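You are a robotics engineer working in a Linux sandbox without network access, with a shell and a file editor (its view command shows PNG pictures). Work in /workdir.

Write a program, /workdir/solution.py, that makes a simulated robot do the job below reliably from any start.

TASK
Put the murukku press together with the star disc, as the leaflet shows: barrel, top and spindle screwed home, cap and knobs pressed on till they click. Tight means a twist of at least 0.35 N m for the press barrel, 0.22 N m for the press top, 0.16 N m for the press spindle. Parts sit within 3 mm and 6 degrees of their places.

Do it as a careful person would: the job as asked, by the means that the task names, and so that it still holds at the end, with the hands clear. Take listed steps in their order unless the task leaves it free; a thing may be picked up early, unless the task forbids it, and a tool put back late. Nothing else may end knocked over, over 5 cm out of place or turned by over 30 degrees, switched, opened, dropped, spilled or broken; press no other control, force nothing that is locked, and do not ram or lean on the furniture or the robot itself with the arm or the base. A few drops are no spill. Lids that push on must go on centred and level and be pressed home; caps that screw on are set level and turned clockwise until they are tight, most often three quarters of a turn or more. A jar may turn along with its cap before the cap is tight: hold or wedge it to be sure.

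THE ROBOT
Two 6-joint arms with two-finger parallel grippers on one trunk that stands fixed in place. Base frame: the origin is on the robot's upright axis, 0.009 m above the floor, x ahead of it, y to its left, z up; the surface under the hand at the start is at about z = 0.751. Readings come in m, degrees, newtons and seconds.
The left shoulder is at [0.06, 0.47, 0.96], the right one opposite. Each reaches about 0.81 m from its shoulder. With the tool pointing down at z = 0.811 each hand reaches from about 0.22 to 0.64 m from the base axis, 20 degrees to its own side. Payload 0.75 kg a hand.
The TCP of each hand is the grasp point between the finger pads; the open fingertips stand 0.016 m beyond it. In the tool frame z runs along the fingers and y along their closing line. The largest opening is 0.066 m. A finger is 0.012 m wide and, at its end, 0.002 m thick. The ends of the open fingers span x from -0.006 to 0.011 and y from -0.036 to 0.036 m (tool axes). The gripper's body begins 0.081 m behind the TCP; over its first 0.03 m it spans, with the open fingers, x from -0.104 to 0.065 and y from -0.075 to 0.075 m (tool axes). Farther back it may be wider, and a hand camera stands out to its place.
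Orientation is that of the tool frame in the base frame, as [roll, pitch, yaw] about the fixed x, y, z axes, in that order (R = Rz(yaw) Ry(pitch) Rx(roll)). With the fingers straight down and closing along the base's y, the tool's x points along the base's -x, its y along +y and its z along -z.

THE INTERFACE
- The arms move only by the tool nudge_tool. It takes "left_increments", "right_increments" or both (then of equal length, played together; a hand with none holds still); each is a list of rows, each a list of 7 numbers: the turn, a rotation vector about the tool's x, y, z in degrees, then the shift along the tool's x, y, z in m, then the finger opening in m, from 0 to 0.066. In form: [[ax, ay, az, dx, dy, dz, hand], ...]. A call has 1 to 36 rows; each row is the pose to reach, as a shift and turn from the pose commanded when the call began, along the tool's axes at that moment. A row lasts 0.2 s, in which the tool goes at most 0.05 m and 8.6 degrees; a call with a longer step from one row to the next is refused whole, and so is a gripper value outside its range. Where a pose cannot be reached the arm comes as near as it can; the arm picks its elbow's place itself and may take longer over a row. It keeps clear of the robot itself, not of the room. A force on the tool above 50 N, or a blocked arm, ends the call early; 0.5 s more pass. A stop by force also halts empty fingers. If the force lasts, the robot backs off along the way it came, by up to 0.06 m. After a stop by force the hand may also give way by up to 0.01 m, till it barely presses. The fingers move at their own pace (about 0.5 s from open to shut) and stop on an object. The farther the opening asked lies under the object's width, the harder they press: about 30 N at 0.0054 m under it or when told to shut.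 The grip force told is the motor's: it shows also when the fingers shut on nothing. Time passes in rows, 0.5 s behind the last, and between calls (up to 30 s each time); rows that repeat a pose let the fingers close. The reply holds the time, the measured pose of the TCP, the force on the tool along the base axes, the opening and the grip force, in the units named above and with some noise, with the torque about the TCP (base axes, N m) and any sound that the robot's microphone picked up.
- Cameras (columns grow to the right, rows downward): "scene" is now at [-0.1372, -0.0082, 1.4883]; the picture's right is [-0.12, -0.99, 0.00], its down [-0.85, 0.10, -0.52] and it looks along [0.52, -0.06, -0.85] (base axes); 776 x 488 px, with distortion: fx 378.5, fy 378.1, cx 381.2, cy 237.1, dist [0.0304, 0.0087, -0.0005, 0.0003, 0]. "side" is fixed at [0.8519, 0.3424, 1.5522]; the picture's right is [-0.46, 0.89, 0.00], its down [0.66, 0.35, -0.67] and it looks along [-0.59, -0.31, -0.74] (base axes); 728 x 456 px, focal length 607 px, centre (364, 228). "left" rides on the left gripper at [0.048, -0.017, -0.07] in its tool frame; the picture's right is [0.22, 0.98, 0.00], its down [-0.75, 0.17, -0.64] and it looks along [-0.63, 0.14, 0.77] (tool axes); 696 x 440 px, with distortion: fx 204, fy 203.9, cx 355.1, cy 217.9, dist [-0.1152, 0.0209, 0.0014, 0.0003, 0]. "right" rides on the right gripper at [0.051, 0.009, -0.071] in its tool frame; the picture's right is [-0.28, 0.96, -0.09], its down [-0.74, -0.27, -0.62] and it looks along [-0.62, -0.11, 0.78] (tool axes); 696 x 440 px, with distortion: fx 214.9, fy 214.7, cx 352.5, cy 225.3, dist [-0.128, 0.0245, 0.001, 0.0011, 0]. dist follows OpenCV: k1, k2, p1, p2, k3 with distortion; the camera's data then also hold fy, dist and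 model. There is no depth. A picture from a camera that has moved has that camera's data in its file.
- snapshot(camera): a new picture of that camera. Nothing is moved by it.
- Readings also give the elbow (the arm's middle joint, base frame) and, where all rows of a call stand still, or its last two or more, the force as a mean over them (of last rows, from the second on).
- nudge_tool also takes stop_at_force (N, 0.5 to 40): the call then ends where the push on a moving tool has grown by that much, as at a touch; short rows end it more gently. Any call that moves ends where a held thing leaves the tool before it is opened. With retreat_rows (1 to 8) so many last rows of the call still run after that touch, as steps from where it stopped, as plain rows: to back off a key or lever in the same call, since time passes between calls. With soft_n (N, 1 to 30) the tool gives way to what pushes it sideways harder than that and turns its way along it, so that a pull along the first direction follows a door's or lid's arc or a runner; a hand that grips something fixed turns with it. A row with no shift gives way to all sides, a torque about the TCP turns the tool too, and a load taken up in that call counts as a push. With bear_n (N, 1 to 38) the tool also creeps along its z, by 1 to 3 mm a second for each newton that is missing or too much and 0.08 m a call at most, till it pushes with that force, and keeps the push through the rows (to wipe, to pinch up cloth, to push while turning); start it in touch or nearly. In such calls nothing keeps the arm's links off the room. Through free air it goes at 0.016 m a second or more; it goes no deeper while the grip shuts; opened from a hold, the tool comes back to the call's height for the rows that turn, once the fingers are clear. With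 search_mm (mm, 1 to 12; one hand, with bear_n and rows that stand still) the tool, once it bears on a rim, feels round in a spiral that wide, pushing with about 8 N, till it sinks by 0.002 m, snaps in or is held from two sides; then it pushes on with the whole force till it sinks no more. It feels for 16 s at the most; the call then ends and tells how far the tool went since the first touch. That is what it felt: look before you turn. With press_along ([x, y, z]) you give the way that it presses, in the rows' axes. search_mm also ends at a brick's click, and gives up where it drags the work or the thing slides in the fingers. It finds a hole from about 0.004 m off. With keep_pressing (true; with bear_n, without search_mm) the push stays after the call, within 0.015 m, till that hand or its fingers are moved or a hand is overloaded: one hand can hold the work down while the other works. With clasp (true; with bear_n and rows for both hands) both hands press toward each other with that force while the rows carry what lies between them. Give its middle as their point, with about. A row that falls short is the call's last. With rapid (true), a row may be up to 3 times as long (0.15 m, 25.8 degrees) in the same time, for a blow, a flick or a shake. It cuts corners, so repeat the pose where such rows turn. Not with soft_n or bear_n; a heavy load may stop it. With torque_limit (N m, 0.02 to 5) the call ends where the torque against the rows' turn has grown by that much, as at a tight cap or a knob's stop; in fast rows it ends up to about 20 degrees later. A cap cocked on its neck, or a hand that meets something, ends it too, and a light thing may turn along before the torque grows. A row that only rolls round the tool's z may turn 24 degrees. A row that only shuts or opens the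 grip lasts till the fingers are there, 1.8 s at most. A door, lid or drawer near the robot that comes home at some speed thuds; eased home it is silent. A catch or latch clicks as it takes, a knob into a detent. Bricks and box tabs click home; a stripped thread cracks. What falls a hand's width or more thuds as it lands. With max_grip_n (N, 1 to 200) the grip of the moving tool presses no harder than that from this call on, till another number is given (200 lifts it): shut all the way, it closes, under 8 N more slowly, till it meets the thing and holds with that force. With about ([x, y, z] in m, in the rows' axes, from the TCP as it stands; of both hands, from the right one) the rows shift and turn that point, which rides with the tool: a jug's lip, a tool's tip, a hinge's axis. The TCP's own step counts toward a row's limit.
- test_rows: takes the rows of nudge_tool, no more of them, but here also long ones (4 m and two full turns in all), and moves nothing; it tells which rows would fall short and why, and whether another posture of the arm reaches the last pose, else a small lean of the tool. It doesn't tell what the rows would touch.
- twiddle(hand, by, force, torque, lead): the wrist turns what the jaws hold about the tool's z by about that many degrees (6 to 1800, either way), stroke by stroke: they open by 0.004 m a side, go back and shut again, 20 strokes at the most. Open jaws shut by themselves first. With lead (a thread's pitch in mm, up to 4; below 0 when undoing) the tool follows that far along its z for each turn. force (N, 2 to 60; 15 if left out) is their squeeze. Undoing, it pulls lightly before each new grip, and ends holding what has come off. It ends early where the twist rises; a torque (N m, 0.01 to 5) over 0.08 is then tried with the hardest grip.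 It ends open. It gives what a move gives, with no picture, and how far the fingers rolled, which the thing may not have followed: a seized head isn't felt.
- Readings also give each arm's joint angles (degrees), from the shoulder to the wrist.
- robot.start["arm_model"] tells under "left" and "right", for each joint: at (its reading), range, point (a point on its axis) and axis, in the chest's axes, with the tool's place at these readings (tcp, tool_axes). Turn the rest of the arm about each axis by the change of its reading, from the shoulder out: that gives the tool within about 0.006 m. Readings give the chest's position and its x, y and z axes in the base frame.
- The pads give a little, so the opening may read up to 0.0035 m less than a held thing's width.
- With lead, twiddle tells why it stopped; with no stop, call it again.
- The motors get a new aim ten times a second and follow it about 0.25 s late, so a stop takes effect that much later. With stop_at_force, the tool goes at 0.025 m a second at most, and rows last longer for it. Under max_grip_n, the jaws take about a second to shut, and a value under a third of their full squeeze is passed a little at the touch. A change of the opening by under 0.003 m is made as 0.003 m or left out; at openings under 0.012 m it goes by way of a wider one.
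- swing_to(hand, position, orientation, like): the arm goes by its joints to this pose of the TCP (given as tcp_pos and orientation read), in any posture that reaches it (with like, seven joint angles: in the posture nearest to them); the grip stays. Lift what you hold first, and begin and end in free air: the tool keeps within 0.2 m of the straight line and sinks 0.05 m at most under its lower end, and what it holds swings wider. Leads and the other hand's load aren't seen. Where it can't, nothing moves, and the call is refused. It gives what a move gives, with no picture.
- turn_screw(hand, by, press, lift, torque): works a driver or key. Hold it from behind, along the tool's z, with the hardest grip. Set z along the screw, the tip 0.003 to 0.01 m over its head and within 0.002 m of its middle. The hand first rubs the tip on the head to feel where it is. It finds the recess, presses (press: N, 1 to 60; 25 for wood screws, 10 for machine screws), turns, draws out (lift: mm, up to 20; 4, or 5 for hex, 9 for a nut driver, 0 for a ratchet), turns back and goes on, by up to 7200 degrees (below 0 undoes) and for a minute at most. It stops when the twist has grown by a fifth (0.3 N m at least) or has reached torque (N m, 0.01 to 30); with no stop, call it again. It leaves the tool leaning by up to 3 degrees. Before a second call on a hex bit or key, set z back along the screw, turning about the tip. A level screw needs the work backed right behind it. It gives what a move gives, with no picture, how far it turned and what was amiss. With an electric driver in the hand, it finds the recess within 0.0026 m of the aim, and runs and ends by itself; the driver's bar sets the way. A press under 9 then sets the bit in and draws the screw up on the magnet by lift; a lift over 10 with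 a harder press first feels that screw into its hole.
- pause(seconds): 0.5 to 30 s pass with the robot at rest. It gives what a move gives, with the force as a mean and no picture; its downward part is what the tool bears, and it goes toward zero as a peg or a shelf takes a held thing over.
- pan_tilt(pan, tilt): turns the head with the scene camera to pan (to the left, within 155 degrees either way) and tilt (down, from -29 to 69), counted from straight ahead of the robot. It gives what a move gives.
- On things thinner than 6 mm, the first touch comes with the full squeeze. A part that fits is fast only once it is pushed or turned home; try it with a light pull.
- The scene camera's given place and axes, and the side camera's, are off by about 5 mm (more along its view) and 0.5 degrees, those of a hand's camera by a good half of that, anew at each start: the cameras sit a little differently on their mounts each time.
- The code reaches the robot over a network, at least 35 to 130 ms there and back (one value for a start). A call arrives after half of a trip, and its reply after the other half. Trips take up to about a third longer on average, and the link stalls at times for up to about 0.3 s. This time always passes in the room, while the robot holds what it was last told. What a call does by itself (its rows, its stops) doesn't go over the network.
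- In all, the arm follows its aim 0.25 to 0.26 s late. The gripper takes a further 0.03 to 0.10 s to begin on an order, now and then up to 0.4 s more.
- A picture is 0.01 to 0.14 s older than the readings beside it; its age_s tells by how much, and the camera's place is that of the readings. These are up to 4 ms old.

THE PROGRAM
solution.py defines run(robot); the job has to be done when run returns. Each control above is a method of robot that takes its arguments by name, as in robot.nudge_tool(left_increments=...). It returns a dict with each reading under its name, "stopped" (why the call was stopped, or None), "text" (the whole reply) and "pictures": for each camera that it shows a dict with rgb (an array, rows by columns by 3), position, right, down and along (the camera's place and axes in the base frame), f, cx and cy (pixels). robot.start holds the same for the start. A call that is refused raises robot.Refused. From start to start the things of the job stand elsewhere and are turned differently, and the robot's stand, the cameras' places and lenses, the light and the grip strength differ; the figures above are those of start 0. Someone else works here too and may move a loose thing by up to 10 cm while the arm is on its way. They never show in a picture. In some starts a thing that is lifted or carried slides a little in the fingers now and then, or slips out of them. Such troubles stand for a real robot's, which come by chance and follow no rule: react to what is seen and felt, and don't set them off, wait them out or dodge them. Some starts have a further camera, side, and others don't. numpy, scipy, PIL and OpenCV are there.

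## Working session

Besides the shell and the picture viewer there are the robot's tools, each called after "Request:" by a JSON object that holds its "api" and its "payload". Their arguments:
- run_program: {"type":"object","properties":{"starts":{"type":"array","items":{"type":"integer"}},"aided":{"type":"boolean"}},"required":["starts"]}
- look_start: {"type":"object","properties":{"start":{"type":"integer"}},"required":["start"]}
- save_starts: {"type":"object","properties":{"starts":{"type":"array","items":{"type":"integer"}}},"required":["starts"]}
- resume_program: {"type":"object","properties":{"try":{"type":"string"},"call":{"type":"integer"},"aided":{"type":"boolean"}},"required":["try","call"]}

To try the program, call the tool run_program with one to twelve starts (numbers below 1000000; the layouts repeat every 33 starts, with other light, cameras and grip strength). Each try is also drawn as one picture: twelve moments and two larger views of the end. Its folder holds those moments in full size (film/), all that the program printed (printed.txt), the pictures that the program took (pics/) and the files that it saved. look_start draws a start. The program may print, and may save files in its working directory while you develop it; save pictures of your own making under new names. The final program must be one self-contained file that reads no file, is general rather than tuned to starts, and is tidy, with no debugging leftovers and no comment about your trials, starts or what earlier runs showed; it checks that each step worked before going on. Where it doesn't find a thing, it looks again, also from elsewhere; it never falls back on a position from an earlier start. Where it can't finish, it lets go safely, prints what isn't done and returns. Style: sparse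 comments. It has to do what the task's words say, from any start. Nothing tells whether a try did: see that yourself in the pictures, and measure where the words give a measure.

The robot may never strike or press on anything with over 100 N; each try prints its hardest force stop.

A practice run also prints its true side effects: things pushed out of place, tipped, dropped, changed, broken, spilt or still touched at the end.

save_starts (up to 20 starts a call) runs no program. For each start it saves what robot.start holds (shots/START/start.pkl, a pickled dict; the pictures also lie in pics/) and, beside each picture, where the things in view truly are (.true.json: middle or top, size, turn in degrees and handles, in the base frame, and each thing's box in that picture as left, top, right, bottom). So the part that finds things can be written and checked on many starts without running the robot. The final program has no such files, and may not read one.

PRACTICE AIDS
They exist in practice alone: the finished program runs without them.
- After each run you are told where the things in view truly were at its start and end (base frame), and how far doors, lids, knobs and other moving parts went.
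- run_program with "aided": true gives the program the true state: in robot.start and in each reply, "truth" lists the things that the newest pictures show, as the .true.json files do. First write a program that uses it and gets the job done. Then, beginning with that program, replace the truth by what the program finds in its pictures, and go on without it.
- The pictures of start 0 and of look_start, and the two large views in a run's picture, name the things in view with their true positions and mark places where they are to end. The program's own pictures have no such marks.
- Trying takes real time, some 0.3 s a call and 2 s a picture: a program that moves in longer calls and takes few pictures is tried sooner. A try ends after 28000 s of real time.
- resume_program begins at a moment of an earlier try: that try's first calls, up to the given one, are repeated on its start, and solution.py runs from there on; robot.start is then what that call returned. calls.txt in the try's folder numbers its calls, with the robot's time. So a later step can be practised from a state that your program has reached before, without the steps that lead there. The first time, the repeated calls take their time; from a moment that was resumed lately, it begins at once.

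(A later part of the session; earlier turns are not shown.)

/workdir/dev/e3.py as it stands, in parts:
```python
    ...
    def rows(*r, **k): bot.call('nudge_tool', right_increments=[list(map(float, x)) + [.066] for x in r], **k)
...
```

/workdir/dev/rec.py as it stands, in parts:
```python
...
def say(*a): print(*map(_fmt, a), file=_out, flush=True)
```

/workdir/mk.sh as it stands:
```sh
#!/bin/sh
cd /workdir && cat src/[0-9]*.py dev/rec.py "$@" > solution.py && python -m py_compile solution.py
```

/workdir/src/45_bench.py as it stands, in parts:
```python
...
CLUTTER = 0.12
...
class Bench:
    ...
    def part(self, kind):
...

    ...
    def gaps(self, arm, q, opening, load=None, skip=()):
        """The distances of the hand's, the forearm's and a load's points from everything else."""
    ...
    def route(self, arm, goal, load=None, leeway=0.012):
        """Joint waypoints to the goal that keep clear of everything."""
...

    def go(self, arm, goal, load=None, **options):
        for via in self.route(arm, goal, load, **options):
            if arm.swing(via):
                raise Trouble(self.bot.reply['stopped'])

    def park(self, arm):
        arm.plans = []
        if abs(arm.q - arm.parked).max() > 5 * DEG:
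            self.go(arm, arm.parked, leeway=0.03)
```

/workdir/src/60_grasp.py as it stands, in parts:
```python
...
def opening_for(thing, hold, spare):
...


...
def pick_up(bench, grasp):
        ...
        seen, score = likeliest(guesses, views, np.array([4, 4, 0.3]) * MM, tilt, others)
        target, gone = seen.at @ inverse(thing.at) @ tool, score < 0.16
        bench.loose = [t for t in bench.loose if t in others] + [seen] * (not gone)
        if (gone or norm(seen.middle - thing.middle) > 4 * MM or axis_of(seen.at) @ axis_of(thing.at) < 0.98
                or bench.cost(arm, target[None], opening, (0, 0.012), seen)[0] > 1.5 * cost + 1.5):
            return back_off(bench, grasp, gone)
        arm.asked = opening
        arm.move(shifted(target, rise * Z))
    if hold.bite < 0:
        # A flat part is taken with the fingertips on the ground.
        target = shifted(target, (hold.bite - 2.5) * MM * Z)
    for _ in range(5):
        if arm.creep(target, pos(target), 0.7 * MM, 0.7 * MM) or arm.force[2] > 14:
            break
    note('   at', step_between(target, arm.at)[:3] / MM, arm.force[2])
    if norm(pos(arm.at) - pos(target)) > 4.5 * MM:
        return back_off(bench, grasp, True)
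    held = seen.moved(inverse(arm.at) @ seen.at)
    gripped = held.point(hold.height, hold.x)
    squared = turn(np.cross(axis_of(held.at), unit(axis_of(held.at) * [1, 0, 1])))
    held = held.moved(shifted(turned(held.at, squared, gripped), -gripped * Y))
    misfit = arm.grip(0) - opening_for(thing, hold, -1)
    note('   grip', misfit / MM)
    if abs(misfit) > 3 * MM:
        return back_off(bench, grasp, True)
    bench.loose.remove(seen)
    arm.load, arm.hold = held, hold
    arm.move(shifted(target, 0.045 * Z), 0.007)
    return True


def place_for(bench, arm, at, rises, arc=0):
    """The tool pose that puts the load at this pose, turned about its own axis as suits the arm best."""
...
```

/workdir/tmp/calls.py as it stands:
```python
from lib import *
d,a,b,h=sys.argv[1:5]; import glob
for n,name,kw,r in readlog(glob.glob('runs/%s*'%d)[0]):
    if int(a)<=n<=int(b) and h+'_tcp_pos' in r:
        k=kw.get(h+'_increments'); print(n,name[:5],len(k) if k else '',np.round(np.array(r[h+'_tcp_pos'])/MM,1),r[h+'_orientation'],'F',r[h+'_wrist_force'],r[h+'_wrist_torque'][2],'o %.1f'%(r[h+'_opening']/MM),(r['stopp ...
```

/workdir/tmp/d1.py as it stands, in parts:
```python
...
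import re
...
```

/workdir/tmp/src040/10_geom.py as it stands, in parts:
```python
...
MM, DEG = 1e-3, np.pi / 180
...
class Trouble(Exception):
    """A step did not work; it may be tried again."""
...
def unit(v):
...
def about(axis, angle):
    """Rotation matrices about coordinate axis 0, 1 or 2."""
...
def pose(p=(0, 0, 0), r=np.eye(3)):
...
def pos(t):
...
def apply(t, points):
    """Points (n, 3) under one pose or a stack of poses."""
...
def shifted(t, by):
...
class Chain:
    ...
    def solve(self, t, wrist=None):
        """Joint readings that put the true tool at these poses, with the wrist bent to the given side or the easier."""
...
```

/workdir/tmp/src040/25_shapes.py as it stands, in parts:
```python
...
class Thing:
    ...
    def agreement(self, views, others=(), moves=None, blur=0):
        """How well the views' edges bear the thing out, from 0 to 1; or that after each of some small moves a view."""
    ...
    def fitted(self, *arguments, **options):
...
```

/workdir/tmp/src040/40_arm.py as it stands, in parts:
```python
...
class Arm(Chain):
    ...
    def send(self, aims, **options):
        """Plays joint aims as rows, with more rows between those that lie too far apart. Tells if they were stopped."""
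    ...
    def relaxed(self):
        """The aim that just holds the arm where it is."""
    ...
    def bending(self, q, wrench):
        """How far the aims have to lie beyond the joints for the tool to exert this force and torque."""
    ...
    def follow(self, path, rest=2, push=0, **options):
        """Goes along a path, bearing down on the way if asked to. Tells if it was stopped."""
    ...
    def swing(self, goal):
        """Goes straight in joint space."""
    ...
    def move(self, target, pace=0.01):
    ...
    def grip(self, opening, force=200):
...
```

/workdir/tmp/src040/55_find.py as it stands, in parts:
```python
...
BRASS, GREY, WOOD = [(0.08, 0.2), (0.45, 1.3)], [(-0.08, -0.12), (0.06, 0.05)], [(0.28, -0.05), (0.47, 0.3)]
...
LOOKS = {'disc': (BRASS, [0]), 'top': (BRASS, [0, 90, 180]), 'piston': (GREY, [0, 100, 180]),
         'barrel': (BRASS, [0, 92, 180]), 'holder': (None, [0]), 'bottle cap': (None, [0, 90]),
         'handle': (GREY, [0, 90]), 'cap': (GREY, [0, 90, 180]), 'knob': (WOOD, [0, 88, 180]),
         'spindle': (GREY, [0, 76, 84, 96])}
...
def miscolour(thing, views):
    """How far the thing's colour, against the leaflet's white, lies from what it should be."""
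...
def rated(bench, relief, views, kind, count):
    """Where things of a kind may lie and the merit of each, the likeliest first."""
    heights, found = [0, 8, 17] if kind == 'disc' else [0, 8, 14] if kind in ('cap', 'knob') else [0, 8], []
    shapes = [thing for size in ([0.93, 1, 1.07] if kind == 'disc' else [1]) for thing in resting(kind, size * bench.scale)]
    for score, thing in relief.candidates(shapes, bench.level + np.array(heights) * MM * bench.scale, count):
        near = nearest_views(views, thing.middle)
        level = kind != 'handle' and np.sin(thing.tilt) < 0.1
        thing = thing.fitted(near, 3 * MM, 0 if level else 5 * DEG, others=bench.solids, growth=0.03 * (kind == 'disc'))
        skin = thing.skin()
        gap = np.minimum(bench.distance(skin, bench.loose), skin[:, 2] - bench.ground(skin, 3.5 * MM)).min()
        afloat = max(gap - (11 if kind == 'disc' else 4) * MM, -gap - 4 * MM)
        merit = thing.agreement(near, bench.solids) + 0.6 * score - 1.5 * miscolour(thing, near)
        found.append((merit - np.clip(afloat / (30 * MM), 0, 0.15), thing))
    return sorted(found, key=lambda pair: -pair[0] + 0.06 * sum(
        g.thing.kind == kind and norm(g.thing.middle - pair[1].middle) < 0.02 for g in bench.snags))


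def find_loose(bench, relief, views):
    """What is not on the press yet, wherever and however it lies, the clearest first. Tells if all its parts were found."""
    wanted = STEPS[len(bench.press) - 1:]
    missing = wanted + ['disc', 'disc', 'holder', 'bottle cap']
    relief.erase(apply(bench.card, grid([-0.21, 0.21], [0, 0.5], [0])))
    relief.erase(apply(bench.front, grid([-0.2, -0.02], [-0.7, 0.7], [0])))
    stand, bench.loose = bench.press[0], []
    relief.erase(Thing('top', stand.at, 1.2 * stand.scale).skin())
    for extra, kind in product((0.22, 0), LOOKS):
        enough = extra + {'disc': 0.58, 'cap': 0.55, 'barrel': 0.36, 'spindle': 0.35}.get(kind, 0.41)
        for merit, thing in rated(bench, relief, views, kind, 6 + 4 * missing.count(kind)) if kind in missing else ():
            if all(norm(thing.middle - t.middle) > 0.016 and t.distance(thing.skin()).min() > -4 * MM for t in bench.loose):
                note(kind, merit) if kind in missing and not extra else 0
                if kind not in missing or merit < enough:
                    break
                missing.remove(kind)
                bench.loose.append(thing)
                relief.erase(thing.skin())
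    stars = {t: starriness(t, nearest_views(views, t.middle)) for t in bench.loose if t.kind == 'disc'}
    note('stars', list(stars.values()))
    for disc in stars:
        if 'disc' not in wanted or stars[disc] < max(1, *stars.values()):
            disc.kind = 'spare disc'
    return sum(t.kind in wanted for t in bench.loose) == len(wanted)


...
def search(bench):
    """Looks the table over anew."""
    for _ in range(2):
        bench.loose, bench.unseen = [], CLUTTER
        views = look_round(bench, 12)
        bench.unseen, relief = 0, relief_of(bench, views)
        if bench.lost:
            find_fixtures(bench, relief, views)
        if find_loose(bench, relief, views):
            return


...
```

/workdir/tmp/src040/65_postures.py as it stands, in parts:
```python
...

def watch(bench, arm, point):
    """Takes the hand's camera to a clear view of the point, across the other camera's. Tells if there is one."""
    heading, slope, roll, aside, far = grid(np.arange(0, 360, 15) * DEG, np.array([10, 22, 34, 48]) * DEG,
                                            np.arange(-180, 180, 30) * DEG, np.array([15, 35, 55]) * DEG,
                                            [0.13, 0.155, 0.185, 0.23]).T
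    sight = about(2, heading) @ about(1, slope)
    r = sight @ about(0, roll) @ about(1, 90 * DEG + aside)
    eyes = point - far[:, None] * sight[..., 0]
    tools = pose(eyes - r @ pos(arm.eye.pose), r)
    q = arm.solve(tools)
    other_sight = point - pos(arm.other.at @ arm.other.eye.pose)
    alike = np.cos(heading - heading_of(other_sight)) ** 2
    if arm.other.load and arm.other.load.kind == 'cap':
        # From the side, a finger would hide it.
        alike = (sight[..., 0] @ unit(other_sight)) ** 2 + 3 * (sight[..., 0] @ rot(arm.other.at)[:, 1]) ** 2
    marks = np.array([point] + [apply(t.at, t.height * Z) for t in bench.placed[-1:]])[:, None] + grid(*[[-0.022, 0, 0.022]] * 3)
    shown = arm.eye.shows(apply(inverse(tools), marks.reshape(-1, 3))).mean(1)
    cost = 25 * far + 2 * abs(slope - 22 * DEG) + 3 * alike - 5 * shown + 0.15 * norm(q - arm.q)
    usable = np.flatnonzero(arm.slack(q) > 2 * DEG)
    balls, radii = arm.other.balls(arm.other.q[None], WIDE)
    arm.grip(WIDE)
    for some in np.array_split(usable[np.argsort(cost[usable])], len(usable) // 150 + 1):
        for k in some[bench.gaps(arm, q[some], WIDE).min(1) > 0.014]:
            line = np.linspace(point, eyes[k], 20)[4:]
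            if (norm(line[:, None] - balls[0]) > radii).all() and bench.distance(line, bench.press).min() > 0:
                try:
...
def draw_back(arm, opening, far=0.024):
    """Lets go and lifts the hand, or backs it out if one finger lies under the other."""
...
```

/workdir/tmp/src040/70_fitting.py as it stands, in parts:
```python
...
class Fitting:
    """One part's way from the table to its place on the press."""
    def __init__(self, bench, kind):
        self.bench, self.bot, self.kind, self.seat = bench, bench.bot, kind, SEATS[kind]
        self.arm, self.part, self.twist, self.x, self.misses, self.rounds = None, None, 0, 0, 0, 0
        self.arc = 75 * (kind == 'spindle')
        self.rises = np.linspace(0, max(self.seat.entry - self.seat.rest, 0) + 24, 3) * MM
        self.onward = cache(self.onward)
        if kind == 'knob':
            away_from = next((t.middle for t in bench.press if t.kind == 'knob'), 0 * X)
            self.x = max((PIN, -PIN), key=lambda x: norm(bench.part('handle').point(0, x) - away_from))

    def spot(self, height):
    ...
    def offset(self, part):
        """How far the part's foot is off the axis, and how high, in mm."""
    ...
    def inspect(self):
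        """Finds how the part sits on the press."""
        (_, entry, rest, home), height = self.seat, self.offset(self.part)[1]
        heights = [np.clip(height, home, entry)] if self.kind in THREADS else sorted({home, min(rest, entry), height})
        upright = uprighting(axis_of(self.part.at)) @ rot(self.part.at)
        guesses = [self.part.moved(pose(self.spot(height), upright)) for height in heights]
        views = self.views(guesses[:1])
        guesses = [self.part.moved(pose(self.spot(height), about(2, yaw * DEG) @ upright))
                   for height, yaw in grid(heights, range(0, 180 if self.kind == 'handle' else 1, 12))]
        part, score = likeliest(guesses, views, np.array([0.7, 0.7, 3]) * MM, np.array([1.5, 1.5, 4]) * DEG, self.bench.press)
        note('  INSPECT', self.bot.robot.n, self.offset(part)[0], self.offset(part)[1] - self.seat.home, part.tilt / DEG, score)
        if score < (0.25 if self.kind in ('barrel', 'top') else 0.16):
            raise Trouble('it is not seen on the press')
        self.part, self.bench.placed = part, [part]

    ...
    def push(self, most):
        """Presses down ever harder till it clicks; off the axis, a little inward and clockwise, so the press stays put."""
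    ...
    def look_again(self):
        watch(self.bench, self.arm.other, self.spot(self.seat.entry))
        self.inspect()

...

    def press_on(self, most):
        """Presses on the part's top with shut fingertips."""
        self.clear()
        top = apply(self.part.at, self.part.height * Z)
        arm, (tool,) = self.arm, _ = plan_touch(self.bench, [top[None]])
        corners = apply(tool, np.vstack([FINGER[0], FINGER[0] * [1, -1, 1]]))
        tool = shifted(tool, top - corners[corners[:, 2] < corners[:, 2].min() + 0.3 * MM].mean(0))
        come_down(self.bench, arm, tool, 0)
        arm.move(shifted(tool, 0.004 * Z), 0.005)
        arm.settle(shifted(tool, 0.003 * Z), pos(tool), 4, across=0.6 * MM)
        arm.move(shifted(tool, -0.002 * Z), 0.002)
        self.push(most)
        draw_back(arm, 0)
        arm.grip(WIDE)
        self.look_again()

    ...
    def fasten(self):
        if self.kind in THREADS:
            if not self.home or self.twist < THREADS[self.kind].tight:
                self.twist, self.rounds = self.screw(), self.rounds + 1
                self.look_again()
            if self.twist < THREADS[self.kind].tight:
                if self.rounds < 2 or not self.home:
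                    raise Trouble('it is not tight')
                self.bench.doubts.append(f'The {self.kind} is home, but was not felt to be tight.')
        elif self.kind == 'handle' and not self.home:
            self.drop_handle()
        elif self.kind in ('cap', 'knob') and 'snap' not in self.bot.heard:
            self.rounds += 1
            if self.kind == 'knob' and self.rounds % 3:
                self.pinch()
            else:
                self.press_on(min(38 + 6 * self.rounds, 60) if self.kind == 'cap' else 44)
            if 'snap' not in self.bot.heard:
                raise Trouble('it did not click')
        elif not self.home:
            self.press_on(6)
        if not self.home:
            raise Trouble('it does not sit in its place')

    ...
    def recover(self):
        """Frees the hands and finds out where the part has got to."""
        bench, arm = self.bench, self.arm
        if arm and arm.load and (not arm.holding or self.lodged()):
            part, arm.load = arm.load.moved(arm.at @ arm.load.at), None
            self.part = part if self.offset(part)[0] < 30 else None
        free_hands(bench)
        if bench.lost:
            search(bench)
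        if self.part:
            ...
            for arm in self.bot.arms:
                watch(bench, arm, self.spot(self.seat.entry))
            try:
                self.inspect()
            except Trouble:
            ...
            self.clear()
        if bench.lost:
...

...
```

```bash
cd /workdir; sed -n '148,156p' src/25_shapes.py; cat > tmp/e41.py <<'E'
from tmp.ed import *
fun('45','go','''
    def go(self, arm, goal, load=None, **options):
        """Friction bends the start of a swing, so the way out of a tight place is played in rows."""
        for via in self.route(arm, goal, load, **options):
            path = np.linspace(arm.q, via, int(abs(via - arm.q).max() / (2.5 * DEG)) + 2)
            tight = np.cumprod(self.gaps(arm, path[:8], arm.opening, load).min(1) < 0.026).sum()
            if tight and arm.follow(path[1:tight + 1], 0) or arm.swing(via):
                raise Trouble(self.bot.reply['stopped'])
''')
sub('55','''        level = kind != 'handle' and np.sin(thing.tilt) < 0.1
        thing = thing.fitted(near, 3 * MM, 0 if level else 5 * DEG, others=bench.solids, growth=0.03 * (kind == 'disc'))
''','''        tilts = [0, 9 * DEG] if kind != 'handle' and np.sin(thing.tilt) < 0.1 else [5 * DEG]
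        fits = [thing.fitted(near, 3 * MM, tilt, others=bench.solids, growth=0.03 * (kind == 'disc')) for tilt in tilts]
        scores = [fit.agreement(near, bench.solids) - 0.08 * k for k, fit in enumerate(fits)]
        thing = fits[np.argmax(scores)]
''')
sub('55',"merit = thing.agreement(near, bench.solids) + 0.6","merit = max(scores) + 0.6")
sub('55',"def find_loose(bench, relief, views):","def find_loose(bench, relief, views, lenient=False):")
sub('55','''    for extra, kind in product((0.22, 0), LOOKS):
''','''    for extra, kind in [*product((0.22, 0), LOOKS), *product([-0.1] * lenient, wanted)]:
''')
sub('55','''    for _ in range(2):
        bench.loose, bench.unseen = [], CLUTTER''','''    for lenient in (False, True):
        bench.loose, bench.unseen = [], CLUTTER''')
sub('55','''        if find_loose(bench, relief, views):
            return
''','''        if find_loose(bench, relief, views, lenient):
            return
''')
sub('55',"'barrel': (BRASS, [0, 92, 180])","'barrel': (BRASS, [0, 92, 180, 84, 100])")
E
PYTHONPATH=. python tmp/e41.py; ./py tmp/fs.py 040_start44 105 187 265 disc barrel | cut -c1-400 | grep -v "=> 0.[3-5]"
```

```text
        return points[seen], (about(2, angle[seen])[..., 1] + 0.15 * Z) @ rot(self.at).T

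    def skin(self):
        """Points on the surface."""
        rings = [about(2, np.arange(12) * 30 * DEG)[:, None] @ np.insert(lathe.profile, 1, 0, 1)[..., None]
                 for lathe in self.lathes]
        points = [ring.reshape(-1, 3) + (lathe.x + lathe.stretch * np.sign(ring.reshape(-1, 3))) * X
                  for ring, lathe in zip(rings, self.lathes)]
        return apply(self.at, self.scale * np.vstack(points))
   disc [299.12 372.45 769.06] 0 sc 0.77 ag 0.82 col 0.00 afl -3.6 => 1.29
   disc [321.97 219.84 769.26] 0 sc 0.64 ag 0.81 col 0.00 afl -3.2 => 1.20
   disc [321.6  279.45 765.94] 11 sc 0.60 ag 0.72 col 0.00 afl -3.6 => 1.00
   disc [309.15  68.14 760.44] 0 sc 0.53 ag 0.70 col 0.24 afl -3.4 => 0.66
   disc [297.53 377.   752.04] 0 sc 0.50 ag 0.45 col 0.00 afl 5.7 => 0.75
   disc [321.81 216.4  757.97] 0 sc 0.38 ag 0.48 col 0.00 afl -0.4 => 0.71
   disc [ 592.71 -183.4   753.91] 0 sc 0.26 ag 0.47 col 0.00 afl -5.1 => 0.63
   barrel [371.45 436.31 785.1 ] 100 sc 0.31 ag 0.52 col 0.00 afl -3.3 => 0.71
True
spare disc [299.12 372.45 769.06] 0
spare disc [321.97 219.84 769.26] 0
disc [321.6  279.45 765.94] 11
top [397.35 227.71 776.84] 0
piston [308.99  68.09 791.11] 0
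barrel [371.45 436.31 785.1 ] 100
holder [478.67 -46.92 776.46] 0
handle [ 487.33 -246.05  772.85] 1
cap [ 577.65 -129.3   758.28] 0
knob [ 586.89 -183.19  764.22] 90
knob [ 446.71 -202.96  772.98] 90
spindle [545.12 -81.42 766.94] 98
bottle cap [ 654.05 -376.78  768.42] 91
[array([359.4 , 303.87, 755.67]), array([ 443.84, -127.51,  755.67])]
[('star disc', [0.319, 0.278, 0.769], 14), ('press barrel', [0.369, 0.435, 0.787], 100), ('pinhole disc', [0.296, 0.371, 0.772], 0), ('disc board', [0.357, 0.302, 0.762], 0), ('ribbon disc', [0.319, 0.218, 0.772], 0)]
```

```bash
cd /workdir; cat > tmp/e42.py <<'E'
from tmp.ed import *
sub('25',"return apply(self.at, self.scale * np.vstack(points))\n","return apply(self.at, self.scale * np.unique(np.vstack(points), axis=0))\n")
sub('65','''def watch(bench, arm, point):''','''def watch(bench, arm, point, dip=22 * DEG):''')
sub('65',"np.array([10, 22, 34, 48]) * DEG,","dip + np.array([-12, 0, 12, 26]) * DEG,")
sub('65',"2 * abs(slope - 22 * DEG)","2 * abs(slope - dip)")
sub('70','''        watch(self.bench, self.arm.other, self.spot(self.seat.entry))
''','''        watch(self.bench, self.arm.other, self.spot(self.seat.entry), self.dip)
''')
sub('70','''                watch(bench, arm, self.spot(self.seat.entry))
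''','''                watch(bench, arm, self.spot(self.seat.entry), self.dip)
''')
sub('70',"        self.arc = 75 * (kind == 'spindle')\n","        self.arc, self.dip = 75 * (kind == 'spindle'), (58 if kind == 'disc' else 22) * DEG\n")
sub('70','''        if score < (0.25 if self.kind in ('barrel', 'top') else 0.16):
''','''        # The empty stand has rims like the disc's, but not its colour.
        empty = self.kind == 'disc' and miscolour(part, [max(views, key=lambda v: unit(pos(v.pose) - part.middle)[2])]) > 0.1
        if empty or score < (0.25 if self.kind in ('barrel', 'top') else 0.16):
''')
sub('70','''    def press_on(self, most):
        """Presses on the part's top with shut fingertips."""''','''    def press_on(self, most=0):
        """Presses on the part's top with shut fingertips, or else rubs it lightly round to free it from a rim."""''')
sub('70','''        self.push(most)
        draw_back(arm, 0)
''','''        if most:
            self.push(most)
        else:
            circle = 5 * MM * about(2, np.arange(0, 720, 30) * DEG)[..., 0] - 0.003 * Z
            arm.follow(arm.solve(shifted(tool, circle), arm.q[4]), 1, 3)
        draw_back(arm, 0)
''')
sub('70',"self.press_on(6)","self.press_on()")
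sub('70','''            self.part = part if self.offset(part)[0] < 30 else None
''','''            self.part = part if self.offset(part)[0] < 30 else None
''')
E
PYTHONPATH=. python tmp/e42.py; sed -i 's/print(d,n,off,h,s,.*/print(d,n,h,"%.2f"%miscolour(disc,[max(V, key=lambda v: unit(pos(v.pose) - disc.middle)[2])]),[np.median(-np.diff(tones_at(points,v)-v.chain.white),0) for v in V])/' tmp/d1.py; ./py tmp/d1.py; ./py tmp/calls.py 040_start43 484 492 left | cut -c1-160
```

```text
040_start43 505 9.79 0.23 [array([-0.01, -0.02]), array([-0.02,  0.  ])]
040_start43 527 10.3 0.26 [array([-0.03, -0.04]), array([-0.02, -0.04])]
040_start43 542 9.48 0.23 [array([-0.01, -0.  ]), array([-0.01, -0.02])]
040_start43 561 9.63 0.26 [array([-0.03, -0.04]), array([-0.02, -0.04])]
040_start46 355 11.7 0.00 [array([0.22, 0.23]), array([0.26, 0.64])]
040_start46 378 12.3 0.00 [array([0.09, 0.06]), array([0.28, 0.64])]
040_start46 394 9.82 0.00 [array([0.1 , 0.04]), array([0.27, 0.6 ])]
040_start46 414 10.7 0.00 [array([0.1 , 0.07]), array([0.27, 0.64])]
040_start37 239 -0.339 0.00 [array([0.16, 0.41]), array([0.17, 0.9 ])]
040_start15 216 -0.731 0.00 [array([0.16, 0.32]), array([0.2 , 0.69])]
040_start19 215 -0.399 0.00 [array([0.23, 0.39]), array([0.17, 0.25])]
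040_start41 223 -0.0435 0.00 [array([ 0.01, -0.  ]), array([0.19, 0.44])]
040_start42 221 -0.374 0.00 [array([0.2 , 0.75]), array([0.14, 0.49])]
040_start47 121 -0.262 0.00 [array([0.17, 0.69]), array([0.09, 0.39])]
040_start10 214 -0.204 0.00 [array([0.19, 0.99]), array([0.09, 0.58])]
040_start45 197 -0.208 0.00 [array([0.28, 0.41]), array([0.18, 0.23])]
484 nudge 2 [459.8 213.5 793.3] [179.6, 21.4, -167.3] F [0.0, -0.7, 8.7] 0.21 o 60.0  
485 nudge 2 [459.8 213.3 793.3] [179.5, 21.9, -167.4] F [-1.6, -1.0, 13.0] 0.17 o 60.0  
486 nudge 2 [459.9 213.4 793.1] [179.7, 21.7, -167.4] F [-6.1, -0.6, 17.1] 0.3 o 60.0  
487 nudge 2 [462.6 214.1 795.7] [-179.9, 21.9, -167.5] F [0.6, 0.2, 1.5] 0.02 o 43.3 row 1 (left hand): the force on the tool passed i 
488 nudge 8 [459.9 216.4 831.9] [178.7, 21.2, -167.7] F [2.8, -0.6, -4.7] 0.03 o 0.0  
489 swing  [391.3 215.7 842. ] [178.8, 21.3, -168.0] F [6.8, -7.0, -3.4] 0.12 o 0.0  
490 swing  [505.   50.3 946.1] [178.3, 20.3, 136.5] F [-12.5, 12.1, -3.1] -0.02 o 0.0  
491 swing  [505.6  49.4 886.7] [178.3, 20.3, 136.0] F [1.5, -1.9, 3.7] -0.02 o 0.0  
492 nudge  [505.6  49.9 886.1] [178.3, 20.4, 136.0] F [1.8, -2.7, 4.4] -0.02 o 0.0  
```

```bash
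cd /workdir; cat > tmp/e43.py <<'E'
from tmp.ed import *
sub('60','''    misfit = arm.grip(0) - opening_for(thing, hold, -1)
''','''    if hold.bite < 0:
        arm.send([arm.relaxed() + arm.bending(arm.q, np.r_[-5 * Z, 0, 0, 0])] * 2)
        arm.grip(0, 12)
    misfit = arm.grip(0) - opening_for(thing, hold, -1)
''')
sub('60','''    arm.move(shifted(target, 0.045 * Z), 0.007)
    return True
''','''    arm.move(shifted(target, 0.045 * Z), 0.007)
    if not arm.holding:
        raise Trouble('it slipped out of the fingers')
    return True
''')
E
PYTHONPATH=. python tmp/e43.py; cat > dev/dropdisc.py <<'E'
_offer, _rng = Fitting.offer, np.random.default_rng()
def _drop_offer(self):
    if not hasattr(self, 'dropped'):
        self.dropped = self.kind == 'disc' and _rng.random() < 0.6
        if self.dropped:
            bench, arm = self.bench, self.arm; share = _rng.uniform(0.05, 0.35)
            tool = place_for(bench, arm, pose(self.spot(self.seat.rest)), self.rises, self.arc)
            via = bench.route(arm, arm.solve(shifted(tool, self.rises[-1] * Z), arm.solve(tool)[4]), arm.load)[0]
            arm.swing(arm.q + share * (via - arm.q))
            say('DROP', self.bot.robot.n, share); arm.grip(arm.opening + 0.008); arm.grip(0)
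            raise Trouble('dropped for practice')
    return _offer(self)
Fitting.offer = _drop_offer
E
./mk.sh dev/main.py dev/dropdisc.py; rm -rf tmp/src041; cp -r src tmp/src041; ls runs | grep '^03[89]\|^040' | tr '\n' ' '; df -h . | tail -1; du -sh runs
```

```text
038_start10 038_start11 038_start12 038_start2 038_start3 038_start4 038_start5 038_start7 038_start8 038_start9 039_start10 039_start12 039_start13 039_start14 039_start15 039_start18 039_start19 039_start3 039_start37 039_start40 039_start49 039_start8 040_start10 040_start13 040_start15 040_start19 040_start37 040_start41 040_start42 040_start43 040_start44 040_start45 040_start46 040_start47 /dev/vda        252G  8.0G   74G  10% /
6.2G	runs
```

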